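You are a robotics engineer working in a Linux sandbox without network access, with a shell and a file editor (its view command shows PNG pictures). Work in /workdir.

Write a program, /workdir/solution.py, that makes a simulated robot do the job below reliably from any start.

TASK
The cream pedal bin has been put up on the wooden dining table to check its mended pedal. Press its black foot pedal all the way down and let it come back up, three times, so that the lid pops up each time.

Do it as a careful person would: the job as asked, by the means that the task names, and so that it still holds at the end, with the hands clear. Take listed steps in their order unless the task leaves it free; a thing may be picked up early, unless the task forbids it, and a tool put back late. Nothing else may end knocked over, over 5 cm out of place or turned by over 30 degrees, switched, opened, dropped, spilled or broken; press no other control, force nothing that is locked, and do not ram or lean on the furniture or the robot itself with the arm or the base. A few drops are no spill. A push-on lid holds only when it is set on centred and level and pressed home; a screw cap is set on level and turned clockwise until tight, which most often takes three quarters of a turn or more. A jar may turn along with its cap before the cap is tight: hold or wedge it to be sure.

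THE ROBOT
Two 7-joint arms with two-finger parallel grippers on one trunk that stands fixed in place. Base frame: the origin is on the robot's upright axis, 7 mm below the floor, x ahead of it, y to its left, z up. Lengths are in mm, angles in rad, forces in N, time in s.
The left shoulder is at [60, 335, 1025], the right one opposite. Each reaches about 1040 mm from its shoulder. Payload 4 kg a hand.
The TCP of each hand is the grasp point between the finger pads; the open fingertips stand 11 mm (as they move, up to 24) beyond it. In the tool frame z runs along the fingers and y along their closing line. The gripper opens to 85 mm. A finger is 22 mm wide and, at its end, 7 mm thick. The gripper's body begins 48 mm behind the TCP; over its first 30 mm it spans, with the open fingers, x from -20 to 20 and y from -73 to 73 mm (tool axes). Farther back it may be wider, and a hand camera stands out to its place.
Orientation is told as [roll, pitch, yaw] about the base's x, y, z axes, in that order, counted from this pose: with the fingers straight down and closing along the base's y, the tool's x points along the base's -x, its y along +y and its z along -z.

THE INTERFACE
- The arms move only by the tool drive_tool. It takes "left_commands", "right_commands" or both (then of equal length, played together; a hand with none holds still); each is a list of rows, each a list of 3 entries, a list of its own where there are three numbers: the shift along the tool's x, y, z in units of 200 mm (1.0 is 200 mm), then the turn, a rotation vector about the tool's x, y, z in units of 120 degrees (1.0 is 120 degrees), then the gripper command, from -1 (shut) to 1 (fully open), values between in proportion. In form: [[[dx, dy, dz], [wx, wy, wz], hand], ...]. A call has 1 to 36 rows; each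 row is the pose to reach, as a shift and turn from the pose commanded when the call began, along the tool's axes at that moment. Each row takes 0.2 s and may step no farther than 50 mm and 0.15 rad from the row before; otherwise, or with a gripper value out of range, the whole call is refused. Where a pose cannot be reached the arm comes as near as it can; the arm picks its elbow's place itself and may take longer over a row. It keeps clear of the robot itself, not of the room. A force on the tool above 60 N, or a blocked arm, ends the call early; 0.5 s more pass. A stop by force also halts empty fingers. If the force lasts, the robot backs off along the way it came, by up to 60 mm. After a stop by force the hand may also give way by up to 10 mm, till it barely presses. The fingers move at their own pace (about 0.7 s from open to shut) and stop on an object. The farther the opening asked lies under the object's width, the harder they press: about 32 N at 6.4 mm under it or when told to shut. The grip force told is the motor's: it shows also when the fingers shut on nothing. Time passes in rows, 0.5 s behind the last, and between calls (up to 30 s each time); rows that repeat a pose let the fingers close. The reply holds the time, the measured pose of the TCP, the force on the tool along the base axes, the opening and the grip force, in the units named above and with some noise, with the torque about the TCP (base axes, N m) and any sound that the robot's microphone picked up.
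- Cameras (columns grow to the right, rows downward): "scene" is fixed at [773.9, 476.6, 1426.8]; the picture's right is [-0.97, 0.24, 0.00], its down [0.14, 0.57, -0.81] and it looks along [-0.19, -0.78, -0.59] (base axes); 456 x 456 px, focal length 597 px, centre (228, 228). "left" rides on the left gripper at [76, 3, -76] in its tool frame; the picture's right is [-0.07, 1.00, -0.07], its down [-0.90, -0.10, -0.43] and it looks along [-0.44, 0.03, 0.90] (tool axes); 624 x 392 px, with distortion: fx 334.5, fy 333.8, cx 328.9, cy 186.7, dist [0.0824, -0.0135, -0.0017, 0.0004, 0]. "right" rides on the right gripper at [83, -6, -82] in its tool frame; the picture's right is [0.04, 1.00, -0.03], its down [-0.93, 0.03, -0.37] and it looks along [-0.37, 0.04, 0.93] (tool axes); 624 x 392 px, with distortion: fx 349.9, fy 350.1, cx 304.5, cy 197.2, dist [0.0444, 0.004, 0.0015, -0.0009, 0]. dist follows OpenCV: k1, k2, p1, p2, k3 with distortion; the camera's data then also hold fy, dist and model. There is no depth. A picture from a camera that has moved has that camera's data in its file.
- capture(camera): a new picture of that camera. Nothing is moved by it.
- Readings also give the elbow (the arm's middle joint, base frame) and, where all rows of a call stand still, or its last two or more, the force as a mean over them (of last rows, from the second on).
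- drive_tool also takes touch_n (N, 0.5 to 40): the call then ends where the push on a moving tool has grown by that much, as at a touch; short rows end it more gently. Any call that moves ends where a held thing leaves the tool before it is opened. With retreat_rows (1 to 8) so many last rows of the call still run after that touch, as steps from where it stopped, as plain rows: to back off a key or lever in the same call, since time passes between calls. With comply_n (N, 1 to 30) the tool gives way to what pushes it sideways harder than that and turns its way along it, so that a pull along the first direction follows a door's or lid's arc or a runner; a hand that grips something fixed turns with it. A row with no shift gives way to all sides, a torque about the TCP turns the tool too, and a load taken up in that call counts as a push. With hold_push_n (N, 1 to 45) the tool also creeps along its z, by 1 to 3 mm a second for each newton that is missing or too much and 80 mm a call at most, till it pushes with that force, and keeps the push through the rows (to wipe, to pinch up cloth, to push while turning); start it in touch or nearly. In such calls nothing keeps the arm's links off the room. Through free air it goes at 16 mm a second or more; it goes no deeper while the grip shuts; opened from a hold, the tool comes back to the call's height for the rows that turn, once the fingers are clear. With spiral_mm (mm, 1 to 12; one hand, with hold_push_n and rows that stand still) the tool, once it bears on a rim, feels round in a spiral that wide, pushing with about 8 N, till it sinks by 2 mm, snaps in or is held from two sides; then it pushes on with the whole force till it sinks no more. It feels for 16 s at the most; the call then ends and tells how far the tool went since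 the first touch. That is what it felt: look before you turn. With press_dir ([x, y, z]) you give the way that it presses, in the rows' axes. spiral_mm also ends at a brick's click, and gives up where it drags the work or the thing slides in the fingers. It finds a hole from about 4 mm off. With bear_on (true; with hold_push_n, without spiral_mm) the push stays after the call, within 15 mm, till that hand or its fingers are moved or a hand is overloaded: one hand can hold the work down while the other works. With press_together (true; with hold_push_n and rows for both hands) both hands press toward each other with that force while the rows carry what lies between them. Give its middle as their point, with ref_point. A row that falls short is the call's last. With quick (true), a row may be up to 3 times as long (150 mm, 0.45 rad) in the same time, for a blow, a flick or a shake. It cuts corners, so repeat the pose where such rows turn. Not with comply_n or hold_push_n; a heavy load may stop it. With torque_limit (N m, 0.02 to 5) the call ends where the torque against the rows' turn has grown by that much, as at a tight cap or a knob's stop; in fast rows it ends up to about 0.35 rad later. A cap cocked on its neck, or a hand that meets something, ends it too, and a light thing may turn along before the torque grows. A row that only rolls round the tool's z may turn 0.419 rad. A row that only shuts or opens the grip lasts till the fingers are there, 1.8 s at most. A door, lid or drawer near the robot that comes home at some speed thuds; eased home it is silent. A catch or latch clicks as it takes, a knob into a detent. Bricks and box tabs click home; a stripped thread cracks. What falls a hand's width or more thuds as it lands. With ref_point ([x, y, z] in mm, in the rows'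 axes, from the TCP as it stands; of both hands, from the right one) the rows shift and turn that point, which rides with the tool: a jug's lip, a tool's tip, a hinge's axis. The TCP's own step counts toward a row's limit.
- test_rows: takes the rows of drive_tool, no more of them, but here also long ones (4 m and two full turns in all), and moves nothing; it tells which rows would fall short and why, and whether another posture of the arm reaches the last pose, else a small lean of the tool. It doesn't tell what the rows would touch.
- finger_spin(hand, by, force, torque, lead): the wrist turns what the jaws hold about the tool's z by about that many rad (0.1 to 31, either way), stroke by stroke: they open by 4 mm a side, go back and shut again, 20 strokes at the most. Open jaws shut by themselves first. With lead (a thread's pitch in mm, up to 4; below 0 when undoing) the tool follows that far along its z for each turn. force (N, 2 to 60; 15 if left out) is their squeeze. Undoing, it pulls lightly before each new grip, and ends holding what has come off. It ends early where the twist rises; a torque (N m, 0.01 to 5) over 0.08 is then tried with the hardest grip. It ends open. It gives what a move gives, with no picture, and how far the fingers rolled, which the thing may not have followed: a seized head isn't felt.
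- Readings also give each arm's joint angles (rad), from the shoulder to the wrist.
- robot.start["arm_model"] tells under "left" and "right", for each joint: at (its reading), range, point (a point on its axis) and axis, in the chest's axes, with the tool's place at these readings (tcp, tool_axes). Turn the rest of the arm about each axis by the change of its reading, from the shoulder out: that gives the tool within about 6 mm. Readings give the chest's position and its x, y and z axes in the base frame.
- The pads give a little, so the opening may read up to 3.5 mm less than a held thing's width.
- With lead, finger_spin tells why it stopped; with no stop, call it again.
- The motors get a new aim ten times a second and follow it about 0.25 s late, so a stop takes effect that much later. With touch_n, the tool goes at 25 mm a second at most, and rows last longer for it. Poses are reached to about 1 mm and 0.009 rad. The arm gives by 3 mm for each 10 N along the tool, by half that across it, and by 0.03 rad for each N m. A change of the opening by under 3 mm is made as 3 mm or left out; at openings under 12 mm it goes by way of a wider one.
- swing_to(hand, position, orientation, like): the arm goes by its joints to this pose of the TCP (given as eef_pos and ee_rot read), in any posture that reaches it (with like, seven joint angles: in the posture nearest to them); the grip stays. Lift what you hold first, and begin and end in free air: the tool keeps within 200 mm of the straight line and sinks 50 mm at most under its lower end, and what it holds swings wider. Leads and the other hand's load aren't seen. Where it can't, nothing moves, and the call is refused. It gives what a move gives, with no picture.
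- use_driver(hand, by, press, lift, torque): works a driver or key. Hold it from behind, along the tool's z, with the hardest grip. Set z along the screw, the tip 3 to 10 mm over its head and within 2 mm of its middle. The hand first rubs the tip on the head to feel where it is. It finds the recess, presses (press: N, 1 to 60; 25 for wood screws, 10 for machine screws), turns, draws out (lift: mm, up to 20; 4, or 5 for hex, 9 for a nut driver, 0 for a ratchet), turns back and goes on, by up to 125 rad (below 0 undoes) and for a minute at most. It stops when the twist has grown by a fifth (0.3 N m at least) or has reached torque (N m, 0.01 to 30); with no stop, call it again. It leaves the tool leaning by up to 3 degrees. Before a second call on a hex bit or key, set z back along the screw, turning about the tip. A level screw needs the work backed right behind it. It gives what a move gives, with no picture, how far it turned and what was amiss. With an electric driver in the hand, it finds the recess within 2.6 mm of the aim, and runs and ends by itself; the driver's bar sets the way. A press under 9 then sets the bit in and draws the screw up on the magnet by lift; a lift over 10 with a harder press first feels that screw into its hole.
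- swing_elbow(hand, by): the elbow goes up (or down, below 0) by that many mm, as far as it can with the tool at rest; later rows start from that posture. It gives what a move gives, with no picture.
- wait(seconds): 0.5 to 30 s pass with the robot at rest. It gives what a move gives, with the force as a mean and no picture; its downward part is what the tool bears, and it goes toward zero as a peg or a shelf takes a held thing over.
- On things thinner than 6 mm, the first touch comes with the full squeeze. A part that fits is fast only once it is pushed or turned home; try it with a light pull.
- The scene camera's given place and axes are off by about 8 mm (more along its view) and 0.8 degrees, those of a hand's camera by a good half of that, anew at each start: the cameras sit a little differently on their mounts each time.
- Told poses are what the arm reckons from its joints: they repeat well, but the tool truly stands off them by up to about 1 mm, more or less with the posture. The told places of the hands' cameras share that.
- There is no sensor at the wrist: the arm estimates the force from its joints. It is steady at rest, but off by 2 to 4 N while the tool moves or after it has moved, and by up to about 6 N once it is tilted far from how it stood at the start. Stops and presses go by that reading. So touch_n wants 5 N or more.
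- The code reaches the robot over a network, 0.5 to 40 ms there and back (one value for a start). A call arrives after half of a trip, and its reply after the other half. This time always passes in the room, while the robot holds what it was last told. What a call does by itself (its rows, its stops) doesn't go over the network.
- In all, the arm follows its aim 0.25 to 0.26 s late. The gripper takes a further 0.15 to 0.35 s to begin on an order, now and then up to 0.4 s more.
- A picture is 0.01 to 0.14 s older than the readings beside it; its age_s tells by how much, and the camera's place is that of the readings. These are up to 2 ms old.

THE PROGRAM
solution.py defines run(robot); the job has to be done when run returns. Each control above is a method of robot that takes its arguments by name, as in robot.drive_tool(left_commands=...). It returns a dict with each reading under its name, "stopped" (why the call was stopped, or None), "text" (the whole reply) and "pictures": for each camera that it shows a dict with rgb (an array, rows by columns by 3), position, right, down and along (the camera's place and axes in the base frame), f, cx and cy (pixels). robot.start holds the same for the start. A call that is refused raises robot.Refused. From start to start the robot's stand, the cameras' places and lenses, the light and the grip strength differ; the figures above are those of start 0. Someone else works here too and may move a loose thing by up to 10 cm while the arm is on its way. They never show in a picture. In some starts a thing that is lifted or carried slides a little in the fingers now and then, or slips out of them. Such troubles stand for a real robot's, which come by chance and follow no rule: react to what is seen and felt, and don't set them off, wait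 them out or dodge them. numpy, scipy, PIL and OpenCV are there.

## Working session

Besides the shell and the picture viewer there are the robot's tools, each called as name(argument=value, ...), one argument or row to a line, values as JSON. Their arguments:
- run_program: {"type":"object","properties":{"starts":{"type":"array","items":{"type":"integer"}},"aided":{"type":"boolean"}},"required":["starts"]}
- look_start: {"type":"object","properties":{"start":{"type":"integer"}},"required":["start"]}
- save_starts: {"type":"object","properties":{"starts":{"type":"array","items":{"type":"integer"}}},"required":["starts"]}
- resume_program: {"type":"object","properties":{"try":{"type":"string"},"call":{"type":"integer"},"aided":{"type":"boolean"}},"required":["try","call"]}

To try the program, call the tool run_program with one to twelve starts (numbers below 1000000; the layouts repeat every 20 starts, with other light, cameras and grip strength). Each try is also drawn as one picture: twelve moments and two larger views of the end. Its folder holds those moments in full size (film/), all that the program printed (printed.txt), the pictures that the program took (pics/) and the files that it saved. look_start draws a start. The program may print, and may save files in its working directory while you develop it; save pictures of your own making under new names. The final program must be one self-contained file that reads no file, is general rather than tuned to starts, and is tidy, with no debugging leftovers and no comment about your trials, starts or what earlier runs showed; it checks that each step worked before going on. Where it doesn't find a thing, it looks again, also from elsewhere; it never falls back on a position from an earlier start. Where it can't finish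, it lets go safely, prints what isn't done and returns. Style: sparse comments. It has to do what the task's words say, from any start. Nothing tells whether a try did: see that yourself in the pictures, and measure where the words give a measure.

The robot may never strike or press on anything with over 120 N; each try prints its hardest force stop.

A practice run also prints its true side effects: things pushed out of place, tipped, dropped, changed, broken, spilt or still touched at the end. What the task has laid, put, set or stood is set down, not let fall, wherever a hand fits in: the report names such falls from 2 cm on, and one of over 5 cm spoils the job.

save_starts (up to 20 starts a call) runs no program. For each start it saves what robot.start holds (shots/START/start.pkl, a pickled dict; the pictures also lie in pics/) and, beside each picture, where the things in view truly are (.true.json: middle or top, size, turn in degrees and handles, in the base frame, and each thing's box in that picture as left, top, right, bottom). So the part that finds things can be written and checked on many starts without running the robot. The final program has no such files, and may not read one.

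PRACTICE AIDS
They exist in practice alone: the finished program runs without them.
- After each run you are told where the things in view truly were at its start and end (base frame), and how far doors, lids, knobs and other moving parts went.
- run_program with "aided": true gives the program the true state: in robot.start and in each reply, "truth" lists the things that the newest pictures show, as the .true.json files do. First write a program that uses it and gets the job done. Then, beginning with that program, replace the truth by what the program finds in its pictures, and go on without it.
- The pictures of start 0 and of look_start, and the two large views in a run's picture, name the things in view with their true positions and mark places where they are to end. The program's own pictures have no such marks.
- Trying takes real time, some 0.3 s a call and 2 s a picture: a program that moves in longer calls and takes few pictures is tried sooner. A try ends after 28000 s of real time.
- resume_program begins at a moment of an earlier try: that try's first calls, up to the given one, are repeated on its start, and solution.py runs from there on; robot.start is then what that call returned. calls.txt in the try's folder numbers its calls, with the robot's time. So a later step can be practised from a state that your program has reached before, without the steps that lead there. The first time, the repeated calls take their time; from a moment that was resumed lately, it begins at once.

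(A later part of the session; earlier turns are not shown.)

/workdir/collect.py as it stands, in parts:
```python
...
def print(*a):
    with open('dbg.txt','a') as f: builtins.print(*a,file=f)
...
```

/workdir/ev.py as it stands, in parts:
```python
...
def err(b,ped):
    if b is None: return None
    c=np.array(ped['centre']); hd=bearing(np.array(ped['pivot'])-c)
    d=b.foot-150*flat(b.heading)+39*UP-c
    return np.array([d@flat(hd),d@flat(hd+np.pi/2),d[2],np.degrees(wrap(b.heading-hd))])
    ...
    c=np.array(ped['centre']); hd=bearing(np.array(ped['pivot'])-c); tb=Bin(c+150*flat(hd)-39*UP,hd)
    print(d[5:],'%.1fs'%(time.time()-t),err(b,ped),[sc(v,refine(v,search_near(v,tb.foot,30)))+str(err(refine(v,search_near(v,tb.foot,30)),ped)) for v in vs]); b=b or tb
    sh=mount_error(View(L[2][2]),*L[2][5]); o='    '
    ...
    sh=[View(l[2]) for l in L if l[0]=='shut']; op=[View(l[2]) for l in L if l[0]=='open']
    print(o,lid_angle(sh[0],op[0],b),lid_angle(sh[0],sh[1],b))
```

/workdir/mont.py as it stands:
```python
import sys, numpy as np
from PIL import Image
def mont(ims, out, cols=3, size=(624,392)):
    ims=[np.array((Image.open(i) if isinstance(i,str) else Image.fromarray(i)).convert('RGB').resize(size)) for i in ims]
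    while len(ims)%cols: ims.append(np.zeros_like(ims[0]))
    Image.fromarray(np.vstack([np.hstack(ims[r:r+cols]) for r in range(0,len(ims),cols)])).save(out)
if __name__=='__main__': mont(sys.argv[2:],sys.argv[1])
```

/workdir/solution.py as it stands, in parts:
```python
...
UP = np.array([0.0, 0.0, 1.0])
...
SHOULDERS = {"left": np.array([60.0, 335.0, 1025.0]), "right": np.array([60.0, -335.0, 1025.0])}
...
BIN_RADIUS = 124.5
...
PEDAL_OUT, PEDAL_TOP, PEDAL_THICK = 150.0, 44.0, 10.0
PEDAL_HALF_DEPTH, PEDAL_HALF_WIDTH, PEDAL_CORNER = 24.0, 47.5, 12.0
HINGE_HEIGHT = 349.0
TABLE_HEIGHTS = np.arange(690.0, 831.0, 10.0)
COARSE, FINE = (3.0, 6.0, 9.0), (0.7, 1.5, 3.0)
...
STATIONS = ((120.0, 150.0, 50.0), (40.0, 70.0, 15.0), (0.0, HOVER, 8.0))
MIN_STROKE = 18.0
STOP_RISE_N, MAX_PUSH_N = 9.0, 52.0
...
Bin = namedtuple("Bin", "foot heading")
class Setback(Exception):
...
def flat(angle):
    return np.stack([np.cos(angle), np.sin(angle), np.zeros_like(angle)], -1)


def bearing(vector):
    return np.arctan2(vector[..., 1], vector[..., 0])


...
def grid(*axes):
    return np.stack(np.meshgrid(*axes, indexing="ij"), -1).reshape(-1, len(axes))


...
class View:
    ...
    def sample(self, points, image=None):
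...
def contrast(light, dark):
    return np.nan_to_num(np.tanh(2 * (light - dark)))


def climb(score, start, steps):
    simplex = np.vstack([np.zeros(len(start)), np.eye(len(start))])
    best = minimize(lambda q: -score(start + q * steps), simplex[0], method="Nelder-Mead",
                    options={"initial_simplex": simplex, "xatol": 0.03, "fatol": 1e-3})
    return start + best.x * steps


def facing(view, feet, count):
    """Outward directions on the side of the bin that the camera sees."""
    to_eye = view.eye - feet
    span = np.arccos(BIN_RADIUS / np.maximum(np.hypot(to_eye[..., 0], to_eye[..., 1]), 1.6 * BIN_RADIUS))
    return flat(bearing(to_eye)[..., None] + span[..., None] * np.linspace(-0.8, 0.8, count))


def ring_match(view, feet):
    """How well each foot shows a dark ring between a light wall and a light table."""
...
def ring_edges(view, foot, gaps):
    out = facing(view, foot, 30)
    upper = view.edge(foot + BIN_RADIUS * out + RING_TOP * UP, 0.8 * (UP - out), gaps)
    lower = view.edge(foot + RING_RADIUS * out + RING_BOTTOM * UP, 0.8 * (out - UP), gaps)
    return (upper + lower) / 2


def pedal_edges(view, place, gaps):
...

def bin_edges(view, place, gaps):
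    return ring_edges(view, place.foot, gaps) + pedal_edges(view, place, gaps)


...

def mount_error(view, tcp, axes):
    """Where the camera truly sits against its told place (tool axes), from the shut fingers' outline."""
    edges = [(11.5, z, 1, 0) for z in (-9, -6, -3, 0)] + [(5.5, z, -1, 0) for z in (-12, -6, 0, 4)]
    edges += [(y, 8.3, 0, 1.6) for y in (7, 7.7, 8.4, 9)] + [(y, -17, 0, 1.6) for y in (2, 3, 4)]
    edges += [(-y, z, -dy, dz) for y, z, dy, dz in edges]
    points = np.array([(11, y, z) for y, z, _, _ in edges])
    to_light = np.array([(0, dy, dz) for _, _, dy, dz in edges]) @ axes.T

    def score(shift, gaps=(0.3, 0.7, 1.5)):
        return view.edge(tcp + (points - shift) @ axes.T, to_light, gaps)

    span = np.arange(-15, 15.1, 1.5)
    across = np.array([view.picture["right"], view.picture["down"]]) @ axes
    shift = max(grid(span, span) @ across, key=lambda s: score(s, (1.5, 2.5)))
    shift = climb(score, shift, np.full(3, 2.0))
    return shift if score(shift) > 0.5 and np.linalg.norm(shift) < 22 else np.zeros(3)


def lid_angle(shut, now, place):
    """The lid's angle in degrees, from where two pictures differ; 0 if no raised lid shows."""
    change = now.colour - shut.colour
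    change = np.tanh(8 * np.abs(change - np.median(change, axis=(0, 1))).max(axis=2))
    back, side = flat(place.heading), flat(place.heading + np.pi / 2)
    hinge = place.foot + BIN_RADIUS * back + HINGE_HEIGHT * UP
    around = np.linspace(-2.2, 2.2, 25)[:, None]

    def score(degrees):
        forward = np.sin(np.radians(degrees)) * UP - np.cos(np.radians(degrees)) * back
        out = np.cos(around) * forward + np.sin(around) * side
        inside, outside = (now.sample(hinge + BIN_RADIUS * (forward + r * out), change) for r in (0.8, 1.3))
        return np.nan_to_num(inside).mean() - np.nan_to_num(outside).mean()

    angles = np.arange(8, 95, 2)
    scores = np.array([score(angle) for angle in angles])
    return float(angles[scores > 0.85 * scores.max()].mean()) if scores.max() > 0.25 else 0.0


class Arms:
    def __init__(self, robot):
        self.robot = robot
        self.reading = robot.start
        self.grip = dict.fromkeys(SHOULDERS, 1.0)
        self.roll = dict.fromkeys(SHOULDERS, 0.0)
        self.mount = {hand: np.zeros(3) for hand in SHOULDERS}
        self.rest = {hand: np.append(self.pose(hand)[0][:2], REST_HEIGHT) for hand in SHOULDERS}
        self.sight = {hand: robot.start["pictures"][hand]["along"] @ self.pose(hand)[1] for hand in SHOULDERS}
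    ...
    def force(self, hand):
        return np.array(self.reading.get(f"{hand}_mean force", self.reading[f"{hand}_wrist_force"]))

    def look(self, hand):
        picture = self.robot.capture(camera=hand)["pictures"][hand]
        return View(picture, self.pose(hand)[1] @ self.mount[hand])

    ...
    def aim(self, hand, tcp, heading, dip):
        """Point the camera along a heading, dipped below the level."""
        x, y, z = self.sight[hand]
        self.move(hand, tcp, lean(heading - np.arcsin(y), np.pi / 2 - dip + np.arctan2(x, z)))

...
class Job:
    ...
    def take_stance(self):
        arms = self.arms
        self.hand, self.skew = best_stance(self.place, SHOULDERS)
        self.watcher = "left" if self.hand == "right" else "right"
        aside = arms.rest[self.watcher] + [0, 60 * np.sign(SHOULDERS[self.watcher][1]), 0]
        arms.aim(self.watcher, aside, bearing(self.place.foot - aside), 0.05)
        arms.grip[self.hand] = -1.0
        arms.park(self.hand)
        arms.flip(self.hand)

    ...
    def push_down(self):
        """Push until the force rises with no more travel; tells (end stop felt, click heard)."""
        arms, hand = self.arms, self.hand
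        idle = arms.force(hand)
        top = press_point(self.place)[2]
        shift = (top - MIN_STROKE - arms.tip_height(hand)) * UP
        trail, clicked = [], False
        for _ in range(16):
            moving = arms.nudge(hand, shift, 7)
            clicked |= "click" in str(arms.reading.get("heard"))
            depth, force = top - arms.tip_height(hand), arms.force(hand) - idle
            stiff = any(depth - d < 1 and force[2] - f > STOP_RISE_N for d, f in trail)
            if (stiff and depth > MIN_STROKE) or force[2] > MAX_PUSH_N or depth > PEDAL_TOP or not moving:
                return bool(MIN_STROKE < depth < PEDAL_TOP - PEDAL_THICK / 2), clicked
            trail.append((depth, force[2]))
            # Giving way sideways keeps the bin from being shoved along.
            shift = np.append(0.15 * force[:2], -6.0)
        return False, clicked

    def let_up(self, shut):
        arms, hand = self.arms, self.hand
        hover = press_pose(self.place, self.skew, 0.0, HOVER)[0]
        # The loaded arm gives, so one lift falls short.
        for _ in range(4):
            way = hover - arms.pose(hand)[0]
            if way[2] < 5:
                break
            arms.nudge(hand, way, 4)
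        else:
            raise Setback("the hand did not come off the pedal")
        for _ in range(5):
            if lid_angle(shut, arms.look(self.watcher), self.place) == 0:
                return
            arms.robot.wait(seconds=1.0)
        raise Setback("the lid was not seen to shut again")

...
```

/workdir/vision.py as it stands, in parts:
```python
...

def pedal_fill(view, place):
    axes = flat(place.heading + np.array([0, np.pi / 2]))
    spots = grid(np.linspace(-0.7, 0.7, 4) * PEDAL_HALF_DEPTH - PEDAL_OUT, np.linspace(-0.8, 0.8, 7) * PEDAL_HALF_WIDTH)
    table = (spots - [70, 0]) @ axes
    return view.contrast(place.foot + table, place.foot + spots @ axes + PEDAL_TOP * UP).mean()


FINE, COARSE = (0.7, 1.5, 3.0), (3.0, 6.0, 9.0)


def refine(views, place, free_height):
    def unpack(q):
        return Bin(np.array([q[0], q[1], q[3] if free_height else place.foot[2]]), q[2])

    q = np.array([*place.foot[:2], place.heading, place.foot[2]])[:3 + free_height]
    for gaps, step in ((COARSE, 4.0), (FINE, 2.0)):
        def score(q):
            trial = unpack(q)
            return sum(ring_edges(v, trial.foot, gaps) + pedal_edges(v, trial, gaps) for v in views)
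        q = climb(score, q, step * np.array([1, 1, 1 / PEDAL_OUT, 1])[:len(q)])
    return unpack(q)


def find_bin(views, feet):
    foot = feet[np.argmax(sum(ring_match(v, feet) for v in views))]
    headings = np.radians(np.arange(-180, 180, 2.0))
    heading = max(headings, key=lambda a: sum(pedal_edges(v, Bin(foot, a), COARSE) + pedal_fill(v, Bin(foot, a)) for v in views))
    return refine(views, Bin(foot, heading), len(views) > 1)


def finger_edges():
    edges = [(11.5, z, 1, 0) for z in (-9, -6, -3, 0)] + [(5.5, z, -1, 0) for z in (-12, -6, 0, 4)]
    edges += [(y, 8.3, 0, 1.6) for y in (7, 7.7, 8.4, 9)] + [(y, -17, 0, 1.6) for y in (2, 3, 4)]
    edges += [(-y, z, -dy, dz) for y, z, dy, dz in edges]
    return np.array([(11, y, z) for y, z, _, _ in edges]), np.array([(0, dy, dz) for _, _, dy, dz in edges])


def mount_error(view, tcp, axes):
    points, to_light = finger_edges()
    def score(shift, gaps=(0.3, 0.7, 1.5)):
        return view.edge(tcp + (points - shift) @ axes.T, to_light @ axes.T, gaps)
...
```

View /workdir/pics/m1.png

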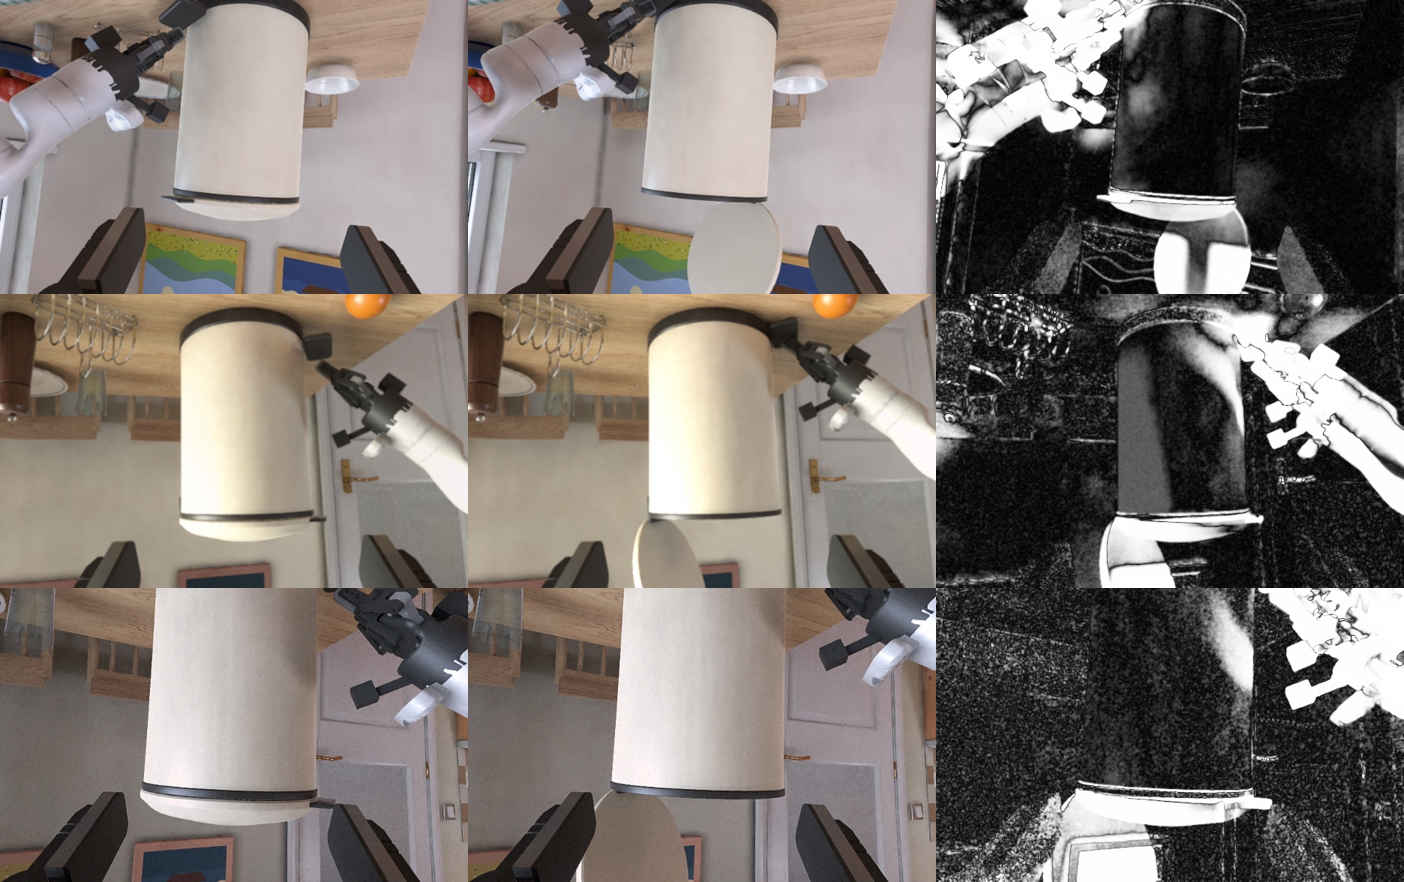

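```bash
cd /workdir; python3 - <<'EOF'
s=open('solution.py').read()
def between(a,b,new):
    global s
    i=s.index(a); j=s.index(b,i); s=s[:i]+new+s[j:]
between("def bin_edges(","def mount_error(",'''def pedal_fill(view, place):
    """How much darker than the bin's wall the pedal's face is."""
    axes = flat(place.heading + np.array([0, np.pi / 2]))
    face = grid(np.linspace(-0.7, 0.7, 4) * PEDAL_HALF_DEPTH, np.linspace(-0.85, 0.85, 9) * PEDAL_HALF_WIDTH)
    face = place.foot - PEDAL_OUT * axes[0] + face @ axes + PEDAL_TOP * UP
    wall = place.foot + BIN_RADIUS * facing(view, place.foot, len(face)) + 70 * UP
    return contrast(view.sample(wall), view.sample(face)).mean()


def drift(foot, guess):
    """One picture tells height poorly, so leaving the guessed height costs a little."""
    return ((foot[2] - guess[2]) / 70) ** 2


def find_ring(view, guess, radius):
    span = np.arange(-radius, radius + 1, 4.0)
    feet = guess + grid(span, span, [0.0])
    foot = feet[np.argmax(ring_match(view, feet))]
    return climb(lambda q: ring_edges(view, q, COARSE) - 3 * drift(q, guess), foot, np.full(3, 3.0))


def find_heading(sightings):
    def score(heading):
        places = [(view, Bin(foot, heading)) for view, foot in sightings]
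        return sum(pedal_fill(view, place) + pedal_edges(view, place, COARSE) for view, place in places)

    return max(np.radians(np.arange(-180, 180, 2)), key=score)


def find_bin(views, direction):
    """The bin's rough place from two distant views, or None."""
    spots = grid(np.arange(550, 1300, 10), np.arange(-550, 551, 10)) @ flat(direction + np.array([0, np.pi / 2]))
    scores = np.array([sum(ring_match(view, spots + z * UP) for view in views) for z in TABLE_HEIGHTS])
    level, spot = np.unravel_index(np.argmax(scores), scores.shape)
    sightings = [(view, find_ring(view, spots[spot] + TABLE_HEIGHTS[level] * UP, 40)) for view in views]
    if min(ring_edges(view, foot, COARSE) for view, foot in sightings) < 0.4:
        return None
    heading = find_heading(sightings)
    if max(pedal_fill(view, Bin(foot, heading)) for view, foot in sightings) < 0.6:
        return None
    return Bin(np.mean([foot for _, foot in sightings], axis=0), heading)


def track_bin(view, last):
    """The bin's exact place from a close view, even if it has been moved, or None."""
    def score(q, gaps=FINE):
        return ring_edges(view, q[:3], gaps) + pedal_edges(view, Bin(q[:3], q[3]), gaps) - drift(q, last.foot)

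    foot = find_ring(view, last.foot, 140)
    poses = [np.append(*last), np.append(foot, find_heading([(view, foot)]))]
    for gaps in (COARSE, FINE):
        poses = [climb(lambda q: score(q, gaps), pose, np.array([3, 3, 3, 0.02])) for pose in poses]
    pose = max(poses, key=score)
    place = Bin(pose[:3], pose[3])
    ring, pedal = ring_edges(view, place.foot, [3.0]), pedal_edges(view, place, [3.0])
    return place if ring > 0.35 and pedal > 0.3 and ring + pedal > 0.85 else None


''')
between("def lid_angle(","class Arms:",'''def change_between(before, after):
    change = after.colour - before.colour
    return np.tanh(8 * np.abs(change - np.median(change, axis=(0, 1))).max(axis=2))


def lid_points(place, degrees, radius):
    """An arc round the lid's middle, at a share of its radius, leaving out the hinge."""
    back, side = flat(place.heading), flat(place.heading + np.pi / 2)
    front = np.sin(np.radians(degrees)) * UP - np.cos(np.radians(degrees)) * back
    around = np.linspace(-2.0, 2.0, 25)[:, None]
    disc = back + front + radius * (np.cos(around) * front + np.sin(around) * side)
    return place.foot + HINGE_HEIGHT * UP + BIN_RADIUS * disc + 6 * np.cross(side, front)


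def lid_angle(shut, now, place):
    """The raised lid's angle in degrees, from where two pictures differ; 0 if none shows."""
    change = change_between(shut, now)

    def changed(degrees, radius):
        return np.nan_to_num(now.sample(lid_points(place, degrees, radius), change)).mean()

    angles = np.arange(30, 95, 2)
    scores = np.array([changed(angle, 0.8) - changed(angle, 1.3) for angle in angles])
    return float(angles[scores > 0.85 * scores.max()].mean()) if scores.max() > 0.2 else 0.0


def lid_is_shut(shut, now, place):
    return np.nan_to_num(now.sample(lid_points(place, 0, 0.8), change_between(shut, now))).mean() < 0.45


''')
s=s.replace('''        aside = arms.rest[self.watcher] + [0, 60 * np.sign(SHOULDERS[self.watcher][1]), 0]
        arms.aim(self.watcher, aside, bearing(self.place.foot - aside), 0.05)
''','''        lid = lid_points(self.place, 70, 0.0)[0]
        post = arms.rest[self.watcher] + [0, 50 * np.sign(SHOULDERS[self.watcher][1]), 0]
        post[2] = lid[2] + 40
        arms.aim(self.watcher, post, bearing(lid - post), 0.0)
''')
s=s.replace("            if lid_angle(shut, arms.look(self.watcher), self.place) == 0:","            if lid_is_shut(shut, arms.look(self.watcher), self.place):")
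s=s.replace("MIN_STROKE = 18.0","MIN_STROKE, FIRST_PUSH = 20.0, 32.0").replace("shift = (top - MIN_STROKE - arms","shift = (top - FIRST_PUSH - arms")
s=s.replace('''            if (stiff and depth > MIN_STROKE) or force[2] > MAX_PUSH_N or depth > PEDAL_TOP or not moving:
                return bool(MIN_STROKE < depth < PEDAL_TOP - PEDAL_THICK / 2), clicked
''','''            at_stop = stiff and (clicked or depth > MIN_STROKE)
            if at_stop or not moving or force[2] > MAX_PUSH_N or depth > PEDAL_TOP:
                return bool(MIN_STROKE < depth < PEDAL_TOP - PEDAL_THICK / 2), clicked
''')
open('solution.py','w').write(s)
s=open('ev.py').read()
i=s.index("    print(d[5:],"); j=s.index("\n",i)
s=s[:i]+"    print(d[5:],'%.1fs'%(time.time()-t),err(b,ped),['%.2f/%.2f'%(ring_edges(v,f,COARSE),pedal_fill(v,Bin(f,b.heading))) for v in vs for f in [find_ring(v,b.foot,40)]])"+s[j:]
s=s.replace("lid_angle(sh[0],sh[1],b))","lid_angle(sh[0],sh[1],b),lid_is_shut(sh[0],op[0],b),lid_is_shut(sh[0],sh[1],b))")
open('ev.py','w').write(s)
EOF
python3 ev.py
```

```text
003_start5 0.9s [ 22.9  25.3 -18.9  -5.2] ['0.75/0.94', '0.95/0.94']
   FALSE 2 [  9.3   2.  -12.5  -1.7] 0.62/0.76
   FALSE 4 [ 1.3 -3.7  8.1  0.9] 0.75/0.55
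   FALSE 4 [ 1.3 -3.8  8.2  0.9] 0.75/0.55
     [  9.4   2.1 -12.8  -1.7] 0.62/0.76 [7, 0, 1] [ 3.1 -1.6 -1.3 -0.4] 0.65/0.80 [8, 0, 0] [ 1.6 -1.2 -0.4  0. ] 0.71/0.59 [4, 2, 2] 68.0 0.0 True True
003_start9 0.8s [-7.7 -8.   5.5  2.2] ['0.67/0.94', '0.83/0.92']
     [ 1.3  2.5 -1.5  0.2] 0.58/0.87 [8, 0, 0] [ 1.2  0.7 -0.5  0.4] 0.64/0.80 [8, 0, 0] [ 0.6  0.4 -0.   0.3] 0.72/0.67 [8, 0, 0] 66.0 0.0 False True
004_start1 0.8s [ -4.1 -10.7   4.4   2.1] ['0.88/0.96', '0.76/0.94']
     [-0.3 -0.3  1.1 -0.2] 0.60/0.88 [8, 0, 0] [ 1.4 -0.2  0.  -0.1] 0.62/0.73 [8, 0, 0] [ 0.8 -0.2  1.5 -0.3] 0.64/0.71 [4, 4, 0] 65.0 0.0 False True
004_start12 0.8s [ -0.1 -16.1   9.    3.1] ['0.78/0.91', '0.86/0.97']
     [-2.6 -2.2 -0.  -0.3] 0.60/0.90 [8, 0, 0] [-1.1 -2.  -0.8 -0.1] 0.67/0.88 [8, 0, 0] [-0.8 -1.9  0.3 -0.1] 0.70/0.68 [8, 0, 0] 71.0 0.0 False True
004_start13 0.9s [ 17.8   2.5 -14.6  -4.3] ['0.79/0.88', '0.76/0.96']
     [-0.5  3.8 -0.9  0.7] 0.53/0.88 [8, 0, 0] [ 0.3  1.5 -0.6  0.4] 0.58/0.82 [7, 1, 0] [-0.3  0.8 -0.   0.7] 0.62/0.69 [4, 4, 0] 61.0 0.0 False True
004_start14 0.8s [  5.3  10.4 -14.1  -2.5] ['0.75/0.96', '0.95/0.98']
     [ 3.5  3.7 -4.2  0.2] 0.61/0.88 [8, 0, 0] [ 2.2  2.4 -0.9  0.4] 0.65/0.77 [8, 0, 0] [ 1.1  1.2 -1.1  0.5] 0.72/0.75 [6, 2, 0] 65.0 0.0 False True
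004_start16 0.8s [15.5  2.5 -9.7 -1.9] ['0.77/0.96', '0.80/0.93']
     [-0.2  1.2 -2.   0.4] 0.57/0.89 [8, 0, 0] [ 0.8  0.6 -0.3  0.7] 0.62/0.87 [8, 0, 0] [0.  0.2 0.7 0.5] 0.66/0.69 [5, 3, 0] 67.0 0.0 False True
004_start17 0.8s [ 20.4  23.1 -15.2  -7.1] ['0.77/0.94', '0.85/0.94']
     [ 3.5  0.3 -5.9 -0.1] 0.56/0.86 [8, 0, 0] [ 2.4  0.6 -4.8 -0.2] 0.58/0.77 [8, 0, 0] [ 1.3  0.9 -3.9 -0.1] 0.66/0.66 [3, 5, 0] 61.111111111111114 0.0 False True
004_start18 0.9s [ 5.4 12.4 -4.3 -4.7] ['0.68/0.96', '0.94/0.98']
     [-1.   1.1 -2.1 -0.3] 0.58/0.87 [8, 0, 0] [-0.2  0.7 -1.2 -0.3] 0.63/0.84 [8, 0, 0] [-0.6  0.3 -0.1 -0. ] 0.69/0.69 [5, 3, 0] 0.0 0.0 False True
004_start2 0.8s [-2.6 10.9  4.1 -5.2] ['0.78/0.92', '0.78/0.94']
     [-0.8  1.8  0.6  0.1] 0.58/0.87 [8, 0, 0] [0.2 1.4 0.1 0.2] 0.63/0.76 [8, 0, 0] [0.4 0.7 0.2 0.2] 0.70/0.62 [6, 2, 0] 63.333333333333336 0.0 False True
004_start3 0.9s [ 15.4   9.  -12.5  -4.8] ['0.74/0.93', '0.77/0.96']
     [-1.2 -1.1 -1.4 -0.2] 0.58/0.87 [8, 0, 0] [-0.8 -0.9  0.6 -0.1] 0.62/0.72 [8, 0, 0] [ 0.7  0.6 -4.4 -0.6] 0.69/0.60 [8, 0, 0] 71.71428571428571 0.0 False True
004_start7 0.8s [  0.1 -10.7   6.8   2.3] ['0.71/0.94', '0.93/0.99']
   FALSE 2 [-1.6  0.6 -9.7 -0.8] 0.61/0.88
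   FALSE 2 [ -1.    0.6 -11.2  -0.8] 0.61/0.88
   FALSE 2 [ -1.3   0.6 -10.5  -0.8] 0.61/0.88
     [-4.1 -0.6 -2.9 -0.4] 0.61/0.87 [5, 0, 3] [-1.7 -0.3 -3.4 -0.4] 0.69/0.89 [7, 1, 0] [-1.7  0.  -2.8 -0.3] 0.69/0.63 [5, 3, 0] 67.0 0.0 False True
```

```bash
cd /workdir; python3 - <<'EOF'
s=open('solution.py').read()
s=s.replace("""    return np.nan_to_num(now.sample(lid_points(place, 0, 0.8), change_between(shut, now))).mean() < 0.45
""","""    changed = np.nan_to_num(now.sample(lid_points(place, 0, 0.8), change_between(shut, now))).mean()
    return changed < 0.45 and lid_angle(shut, now, place) == 0
""")
open('solution.py','w').write(s)
EOF
```

```text
(no output)
```

run_program(
  starts=[4,25,27,29,38],
)

```text
start 4: the program ran to its end; ended at 74 s after 51 calls; force stops 0; side effects: none; picture: runs/005_start4/film.png
truly, at the start (base frame, mm): pedal middle [823.0, 31.0, 793.0], turned to -0.0 degrees (shut 0.0, open 6.0); orange half middle [620.0, 247.0, 770.0], turned 48.0 degrees; napkin middle [748.0, -114.0, 755.0], its own corners [[826.0, -178.0, 754.0], [826.0, -172.0, 755.0], [823.0, -172.0, 756.0], [820.0, -175.0, 757.0]], 27% lying open; folded tea towel middle [719.0, -368.0, 762.0], turned 91.0 degrees; orange half middle [760.0, 211.0, 770.0], turned 68.0 degrees
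truly, at the end (base frame, mm): pedal middle [823.0, 31.0, 793.0], turned to -0.0 degrees (shut 0.0, open 6.0); orange half middle [620.0, 247.0, 770.0], turned 48.0 degrees; orange half middle [760.0, 211.0, 770.0], turned 68.0 degrees
truly, parts that move: pedal turns from 0 (shut) to 6 (open) degrees: -0 at the start, -0 to 6.5 on the way, -0 at the end; pedal bin lid turns from 0 (shut) to 94 (open) degrees: -0 at the start, -0 to -0 on the way, -0 at the end; left farmhouse table drawer slides from 0 (shut) to 605 (open) mm: 0 at the start, 0 to 0 on the way, 0 at the end
Press 1: end stop felt True, click heard True, lid at 76 degrees.
Press 2: end stop felt True, click heard True, lid at 78 degrees.
Press 3: end stop felt True, click heard True, lid at 76 degrees.
The pedal was pressed 3 times and the lid popped up each time.

start 25: the program ran to its end; ended at 75 s after 51 calls; force stops 0; side effects: none; picture: runs/005_start25/film.png
truly, at the start (base frame, mm): pedal middle [911.0, 7.0, 798.0], turned to -0.0 degrees (shut 0.0, open 6.0); orange half middle [683.0, 82.0, 776.0], turned 85.0 degrees; folded tea towel middle [664.0, -448.0, 767.0], turned 79.0 degrees; napkin middle [745.0, -206.0, 761.0], its own corners [[808.0, -284.0, 760.0], [809.0, -278.0, 761.0], [806.0, -278.0, 762.0], [803.0, -280.0, 763.0]], 27% lying open; orange half middle [807.0, 94.0, 776.0], turned 82.0 degrees
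truly, at the end (base frame, mm): pedal middle [911.0, 7.0, 798.0], turned to -0.0 degrees (shut 0.0, open 6.0); orange half middle [683.0, 82.0, 776.0], turned 85.0 degrees
truly, parts that move: pedal turns from 0 (shut) to 6 (open) degrees: -0 at the start, -0 to 6.5 on the way, -0 at the end; pedal bin lid turns from 0 (shut) to 94 (open) degrees: -0 at the start, -0 to 43.8 on the way, -0 at the end; left farmhouse table drawer slides from 0 (shut) to 605 (open) mm: 0 at the start, 0 to 0 on the way, 0 at the end
Press 1: end stop felt True, click heard True, lid at 66 degrees.
Press 2: end stop felt True, click heard True, lid at 66 degrees.
Press 3: end stop felt True, click heard True, lid at 66 degrees.
The pedal was pressed 3 times and the lid popped up each time.

start 27: the program ran to its end; ended at 69 s after 47 calls; force stops 0; side effects: none; picture: runs/005_start27/film.png
truly, at the start (base frame, mm): pedal middle [699.0, 9.0, 792.0], turned to -0.0 degrees (shut 0.0, open 6.0); napkin middle [530.0, -191.0, 754.0], its own corners [[594.0, -269.0, 753.0], [595.0, -262.0, 754.0], [591.0, -262.0, 755.0], [589.0, -265.0, 756.0]], 27% lying open; orange half middle [507.0, 72.0, 769.0], turned 103.0 degrees; orange half middle [587.0, 137.0, 769.0], turned 35.0 degrees; pedal bin lid middle [794.0, -105.0, 1116.0], turned to -0.0 degrees (shut 0.0, open 94.0); folded tea towel middle [453.0, -435.0, 761.0], turned 80.0 degrees; toast rack middle [705.0, -321.0, 813.0], turned 55.0 degrees; pedal bin middle [794.0, -106.0, 925.0], turned -140.0 degrees; salt shaker middle [590.0, -463.0, 797.0], turned 126.0 degrees
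truly, at the end (base frame, mm): pedal middle [699.0, 9.0, 792.0], turned to -0.0 degrees (shut 0.0, open 6.0); orange half middle [507.0, 72.0, 769.0], turned 103.0 degrees; orange half middle [587.0, 137.0, 769.0], turned 35.0 degrees; pedal bin lid middle [794.0, -105.0, 1116.0], turned to -0.0 degrees (shut 0.0, open 94.0)
truly, parts that move: pedal turns from 0 (shut) to 6 (open) degrees: -0 at the start, -0 to 6.5 on the way, -0 at the end; pedal bin lid turns from 0 (shut) to 94 (open) degrees: -0 at the start, -0 to 68.2 on the way, -0 at the end
Press 1: end stop felt True, click heard True, lid at 69 degrees.
Press 2: end stop felt True, click heard True, lid at 69 degrees.
Press 3: end stop felt True, click heard True, lid at 69 degrees.
The pedal was pressed 3 times and the lid popped up each time.

start 29: the program ran to its end; ended at 68 s after 45 calls; force stops 0; side effects: none; picture: runs/005_start29/film.png
truly, at the start (base frame, mm): pedal middle [650.0, 604.0, 804.0], turned to -0.0 degrees (shut 0.0, open 6.0); orange half middle [464.0, 598.0, 781.0], turned 141.0 degrees; orange half middle [360.0, 600.0, 781.0], turned 170.0 degrees; pedal bin lid middle [794.0, 645.0, 1128.0], turned to -0.0 degrees (shut 0.0, open 94.0); pedal bin middle [795.0, 645.0, 937.0], turned -74.0 degrees
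truly, at the end (base frame, mm): pedal middle [650.0, 604.0, 804.0], turned to -0.0 degrees (shut 0.0, open 6.0); orange half middle [464.0, 598.0, 781.0], turned 141.0 degrees; orange half middle [360.0, 600.0, 781.0], turned 170.0 degrees; pedal bin lid middle [794.0, 645.0, 1128.0], turned to -0.0 degrees (shut 0.0, open 94.0); pedal bin middle [795.0, 645.0, 937.0], turned -74.0 degrees; napkin middle [678.0, 394.0, 766.0], its own corners [[779.0, 388.0, 765.0], [775.0, 394.0, 766.0], [773.0, 391.0, 767.0], [773.0, 387.0, 768.0]], 27% lying open
truly, parts that move: pedal turns from 0 (shut) to 6 (open) degrees: -0 at the start, -0 to 6.5 on the way, -0 at the end; pedal bin lid turns from 0 (shut) to 94 (open) degrees: -0 at the start, -0 to -0 on the way, -0 at the end; left farmhouse table drawer slides from 0 (shut) to 605 (open) mm: 0 at the start, 0 to 0 on the way, 0 at the end
Press 1: end stop felt True, click heard True, lid at 70 degrees.
Press 2: end stop felt True, click heard True, lid at 70 degrees.
Press 3: end stop felt True, click heard True, lid at 69 degrees.
The pedal was pressed 3 times and the lid popped up each time.

start 38: the program ran to its end; ended at 70 s after 47 calls; force stops 0; side effects: none; picture: runs/005_start38/film.png
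truly, at the start (base frame, mm): pedal middle [828.0, 150.0, 793.0], turned to -0.0 degrees (shut 0.0, open 6.0); orange half middle [622.0, 187.0, 771.0], turned 80.0 degrees; orange half middle [720.0, 179.0, 771.0], turned 124.0 degrees; napkin middle [674.0, -97.0, 756.0], its own corners [[746.0, -167.0, 755.0], [747.0, -161.0, 756.0], [743.0, -161.0, 757.0], [741.0, -164.0, 758.0]], 27% lying open; folded tea towel middle [625.0, -349.0, 763.0], turned 86.0 degrees
truly, at the end (base frame, mm): pedal middle [828.0, 150.0, 793.0], turned to -0.0 degrees (shut 0.0, open 6.0); orange half middle [622.0, 187.0, 771.0], turned 80.0 degrees; orange half middle [720.0, 179.0, 771.0], turned 124.0 degrees
truly, parts that move: pedal turns from 0 (shut) to 6 (open) degrees: -0 at the start, -0 to 6.5 on the way, -0 at the end; pedal bin lid turns from 0 (shut) to 94 (open) degrees: -0 at the start, -0 to -0 on the way, -0 at the end
Press 1: end stop felt True, click heard True, lid at 67 degrees.
Press 2: end stop felt True, click heard True, lid at 67 degrees.
Press 3: end stop felt True, click heard True, lid at 69 degrees.
The pedal was pressed 3 times and the lid popped up each time.
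```

```bash
cd /workdir; cut -c1-110 runs/005_start4/calls.txt | head -30; cat > lids.py <<'EOF'
import sys,glob,json,numpy as np
from PIL import Image
from mont import mont
ims=[]
for d in sys.argv[1:]:
    fs=[f for f in sorted(glob.glob(d+'/pics/*.json')) if 'scene' not in f and 'true' not in f and abs(json.load(open(f))['along'][2])<0.25]
    row=[np.array(Image.open(f[:-4]+'png').convert('RGB'))[::-1,::-1] for f in fs]
    print(d,len(row))
    row=[r for i,r in enumerate(row) if i not in (3,6)] if len(row)==9 else (row+[np.zeros((9,9,3),'u1')]*7)[:7]
    ims+=row
mont(ims,'pics/lids.png',7,(234,147))
EOF
python3 lids.py runs/005_start{4,25,27,29,38}
```

```text
1 3.3 s drive_tool
2 5.8 s drive_tool
3 5.9 s capture
4 5.9 s capture
5 8.8 s drive_tool
6 11.1 s drive_tool
7 14.6 s drive_tool
8 17.9 s drive_tool
9 17.9 s capture
10 18.0 s capture
11 23.6 s drive_tool
12 23.6 s capture
13 27.4 s drive_tool
14 27.4 s capture
15 27.6 s capture
16 30.1 s drive_tool
17 31.2 s drive_tool
18 32.4 s drive_tool
19 33.5 s drive_tool
20 33.5 s capture
21 36.8 s drive_tool
22 38.8 s drive_tool
23 40.1 s drive_tool
24 40.1 s capture
25 41.3 s drive_tool
26 41.3 s capture
27 41.5 s capture
28 44.0 s drive_tool
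29 45.2 s drive_tool
30 46.3 s drive_tool
runs/005_start4 10
runs/005_start25 9
runs/005_start27 9
runs/005_start29 9
runs/005_start38 9
```

View /workdir/pics/lids.png

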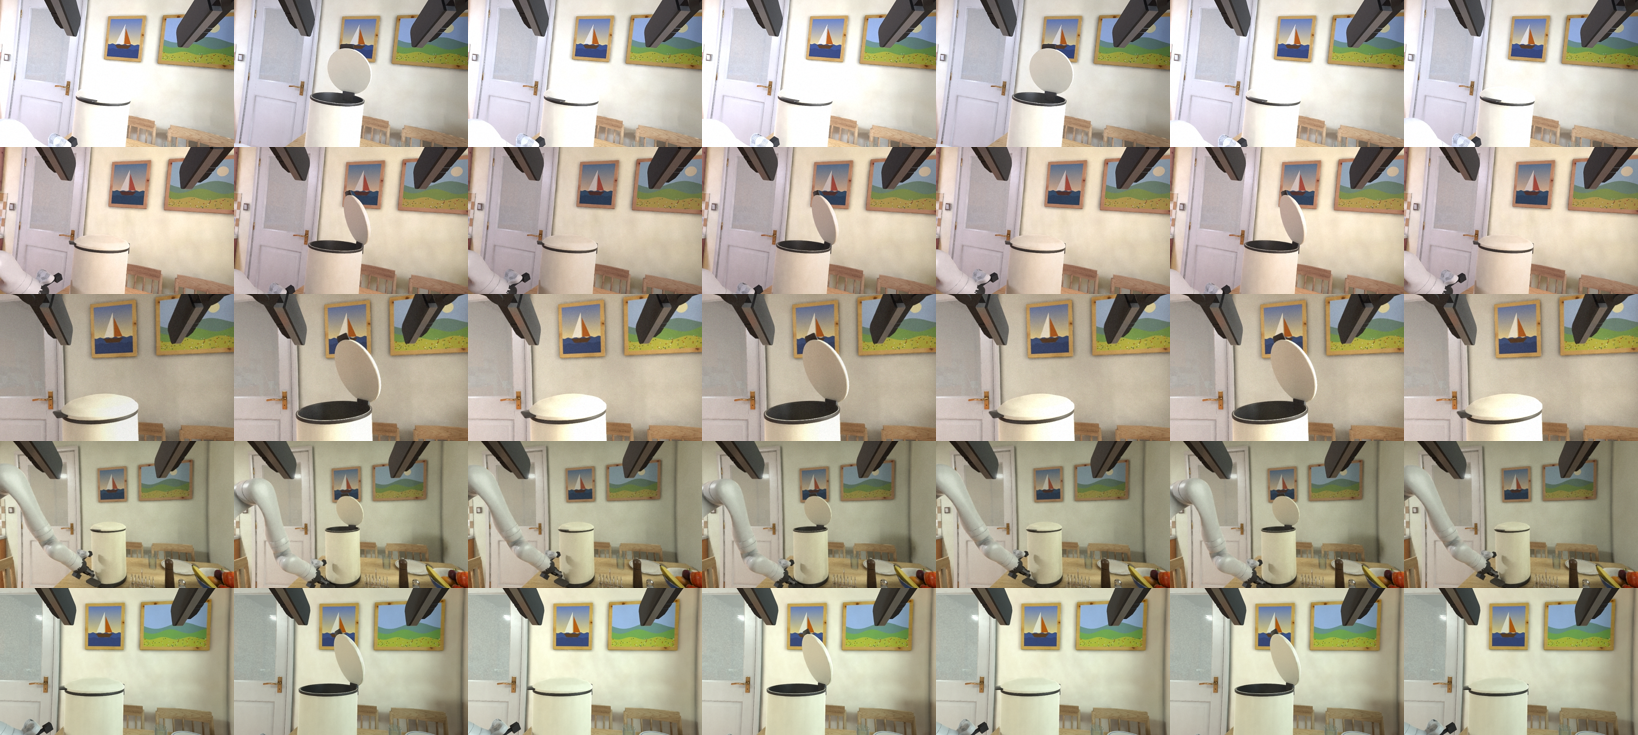

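View /workdir/runs/005_start25/film.png

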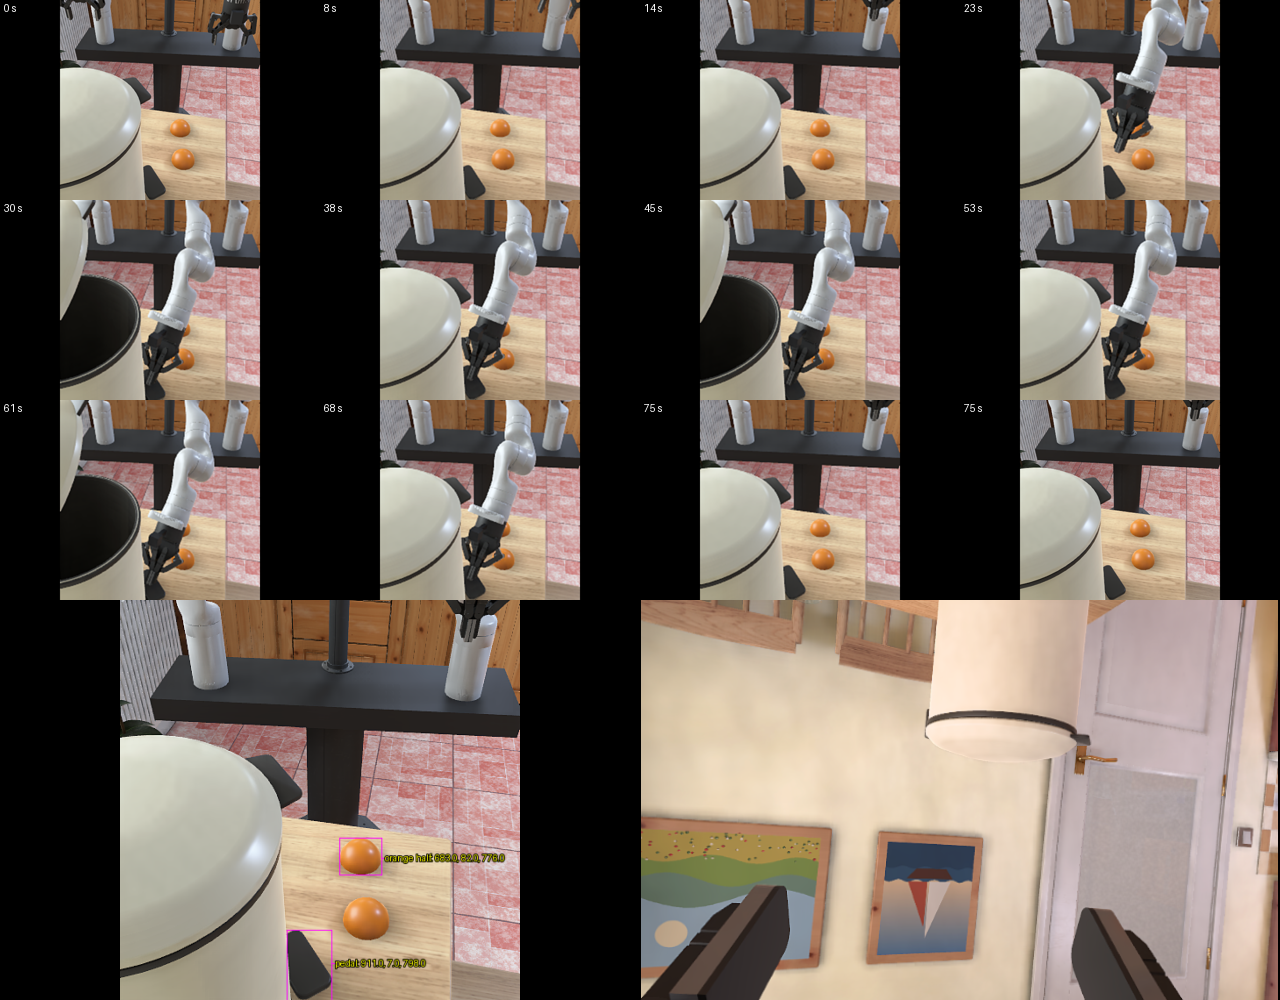

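```bash
cd /workdir; python3 - <<'EOF'
s=open('solution.py').read()
s=s.replace("""    change = after.colour - before.colour
    return np.tanh(8 * np.abs(change - np.median(change, axis=(0, 1))).max(axis=2))
""",'''    """How much each pixel has changed, from 0 to 1, allowing for a change of exposure."""
    darker = before.light <= np.percentile(before.light, 40)
    levelled = after.colour - np.median((after.colour - before.colour)[darker], axis=0)
    white = np.minimum(levelled.max(axis=(0, 1)), before.colour.max(axis=(0, 1)))
    return np.tanh(8 * np.abs(np.minimum(levelled, white) - np.minimum(before.colour, white)).max(axis=2))
''')
open('solution.py','w').write(s)
EOF
cp solution.py clean.py
cat > dbg_tail.py <<'EOF'


def _log(*a):
    with open('dbg.txt', 'a') as f: print(*a, file=f)
np.set_printoptions(precision=2, suppress=True, linewidth=200)
_drive = Arms.drive
def drive(self, hand, shifts, turn=(0., 0., 0.), **o):
    p0 = self.pose(hand)[0]; t0 = self.reading['time_s']
    ok = _drive(self, hand, shifts, turn, **o)
    r = self.reading
    _log('D', hand, r['time_s'], len(shifts), self.pose(hand)[0], 'err', self.pose(hand)[0] - p0 - shifts[-1], 'F', self.force(hand), 'J', np.array(r[hand + '_joint angles']), 'E', r[hand + '_elbow'], r.get('heard'), r['stopped'])
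    return ok
Arms.drive = drive
_track = track_bin
def track_bin(view, last):
    p = _track(view, last)
    _log('T', None if p is None else (p.foot - 150 * flat(p.heading) + 39 * UP, round(np.degrees(p.heading), 1), ring_edges(view, p.foot, [3.]), pedal_edges(view, p, [3.])))
    return p
EOF
cat > inject_tail.py <<'EOF'
_n = {'find': 0, 'press': 0}
_find = find_bin
def find_bin(views, direction):
    _n['find'] += 1
    p = _find(views, direction)
    _log('FIND', p)
    if _n['find'] in (1, 2, 3, 4): return None
    if _n['find'] == 5: return Bin(p.foot - 40 * flat(p.heading) + 85 * flat(p.heading + np.pi / 2), p.heading + 0.15)
    return p
_press = Job.press
def press(self):
    _n['press'] += 1
    if _n['press'] == 2:
        self.place = Bin(self.place.foot + 35 * flat(self.place.heading + np.pi / 2) - 20 * flat(self.place.heading), self.place.heading)
        return
    if _n['press'] == 4: raise Setback('injected')
    _press(self)
Job.press = press
EOF
cat clean.py dbg_tail.py inject_tail.py > solution.py
```

```text
(no output)
```

run_program(
  starts=[21,23,34],
  aided=true,
)

```text
start 21: the program ran to its end; ended at 146 s after 89 calls; force stops 0; side effects: none; picture: runs/006_start21/film.png
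truly, at the start (base frame, mm): pedal middle [786.0, -3.0, 793.0], turned to -0.0 degrees (shut 0.0, open 6.0); orange half middle [580.0, 291.0, 770.0], turned 45.0 degrees; napkin middle [682.0, -69.0, 755.0], its own corners [[759.0, -133.0, 754.0], [759.0, -127.0, 755.0], [756.0, -128.0, 756.0], [754.0, -130.0, 757.0]], 27% lying open; folded tea towel middle [652.0, -323.0, 762.0], turned 91.0 degrees; orange half middle [673.0, 206.0, 770.0], turned 131.0 degrees
truly, at the end (base frame, mm): pedal middle [786.0, -3.0, 793.0], turned to -0.0 degrees (shut 0.0, open 6.0); napkin middle [682.0, -69.0, 755.0], its own corners [[759.0, -133.0, 754.0], [759.0, -127.0, 755.0], [756.0, -128.0, 756.0], [754.0, -130.0, 757.0]], 27% lying open; folded tea towel middle [652.0, -323.0, 762.0], turned 91.0 degrees
truly, parts that move: pedal turns from 0 (shut) to 6 (open) degrees: -0 at the start, -0 to 6.5 on the way, -0 at the end; pedal bin lid turns from 0 (shut) to 94 (open) degrees: -0 at the start, -0 to -0 on the way, -0 at the end
Setback: the bin's pedal was not found.
Press 1: end stop felt True, click heard True, lid at 66 degrees.
Press 2: end stop felt True, click heard True, lid at 66 degrees.
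Setback: injected.
Press 3: end stop felt True, click heard True, lid at 67 degrees.
The pedal was pressed 3 times and the lid popped up each time.

start 23: the program ran to its end; ended at 144 s after 89 calls; force stops 0; side effects: none; picture: runs/006_start23/film.png
truly, at the start (base frame, mm): pedal middle [792.0, 110.0, 791.0], turned to -0.0 degrees (shut 0.0, open 6.0); orange half middle [571.0, 253.0, 768.0], turned 81.0 degrees; orange half middle [718.0, 264.0, 768.0], turned 123.0 degrees; folded tea towel middle [678.0, -307.0, 760.0], turned 91.0 degrees; napkin middle [706.0, -53.0, 753.0], its own corners [[784.0, -116.0, 752.0], [784.0, -110.0, 753.0], [781.0, -111.0, 754.0], [779.0, -114.0, 755.0]], 27% lying open
truly, at the end (base frame, mm): pedal middle [792.0, 110.0, 791.0], turned to -0.0 degrees (shut 0.0, open 6.0); orange half middle [571.0, 253.0, 768.0], turned 81.0 degrees; orange half middle [718.0, 264.0, 768.0], turned 123.0 degrees; pedal bin lid middle [940.0, 96.0, 1115.0], turned to -0.0 degrees (shut 0.0, open 94.0)
truly, parts that move: pedal turns from 0 (shut) to 6 (open) degrees: -0 at the start, -0 to 6.5 on the way, -0 at the end; pedal bin lid turns from 0 (shut) to 94 (open) degrees: -0 at the start, -0 to -0 on the way, -0 at the end
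Setback: the bin's pedal was not found.
Press 1: end stop felt True, click heard True, lid at 71 degrees.
Press 2: end stop felt True, click heard True, lid at 69 degrees.
Setback: injected.
Press 3: end stop felt True, click heard True, lid at 69 degrees.
The pedal was pressed 3 times and the lid popped up each time.

start 34: the program ran to its end; ended at 142 s after 89 calls; force stops 0; side effects: none; picture: runs/006_start34/film.png
truly, at the start (base frame, mm): pedal middle [849.0, 130.0, 793.0], turned to -0.0 degrees (shut 0.0, open 6.0); napkin middle [695.0, -115.0, 756.0], its own corners [[767.0, -185.0, 755.0], [768.0, -179.0, 756.0], [764.0, -179.0, 757.0], [762.0, -182.0, 758.0]], 27% lying open; folded tea towel middle [646.0, -366.0, 762.0], turned 86.0 degrees; orange half middle [584.0, 165.0, 770.0], turned 64.0 degrees; toast rack middle [849.0, -228.0, 814.0], turned 117.0 degrees; orange half middle [718.0, 213.0, 770.0], turned 57.0 degrees; pedal bin lid middle [930.0, 4.0, 1117.0], turned to -0.0 degrees (shut 0.0, open 94.0)
truly, at the end (base frame, mm): pedal middle [850.0, 130.0, 793.0], turned to -0.0 degrees (shut 0.0, open 6.0); orange half middle [584.0, 165.0, 770.0], turned 64.0 degrees; orange half middle [718.0, 213.0, 770.0], turned 57.0 degrees
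truly, parts that move: pedal turns from 0 (shut) to 6 (open) degrees: -0 at the start, -0 to 6.5 on the way, -0 at the end; pedal bin lid turns from 0 (shut) to 94 (open) degrees: -0 at the start, -0 to -0 on the way, -0 at the end; left farmhouse table drawer slides from 0 (shut) to 605 (open) mm: 0 at the start, 0 to 0 on the way, 0 at the end
Setback: the bin's pedal was not found.
Press 1: end stop felt True, click heard True, lid at 66 degrees.
Press 2: end stop felt True, click heard True, lid at 67 degrees.
Setback: injected.
Press 3: end stop felt True, click heard True, lid at 66 degrees.
The pedal was pressed 3 times and the lid popped up each time.
```

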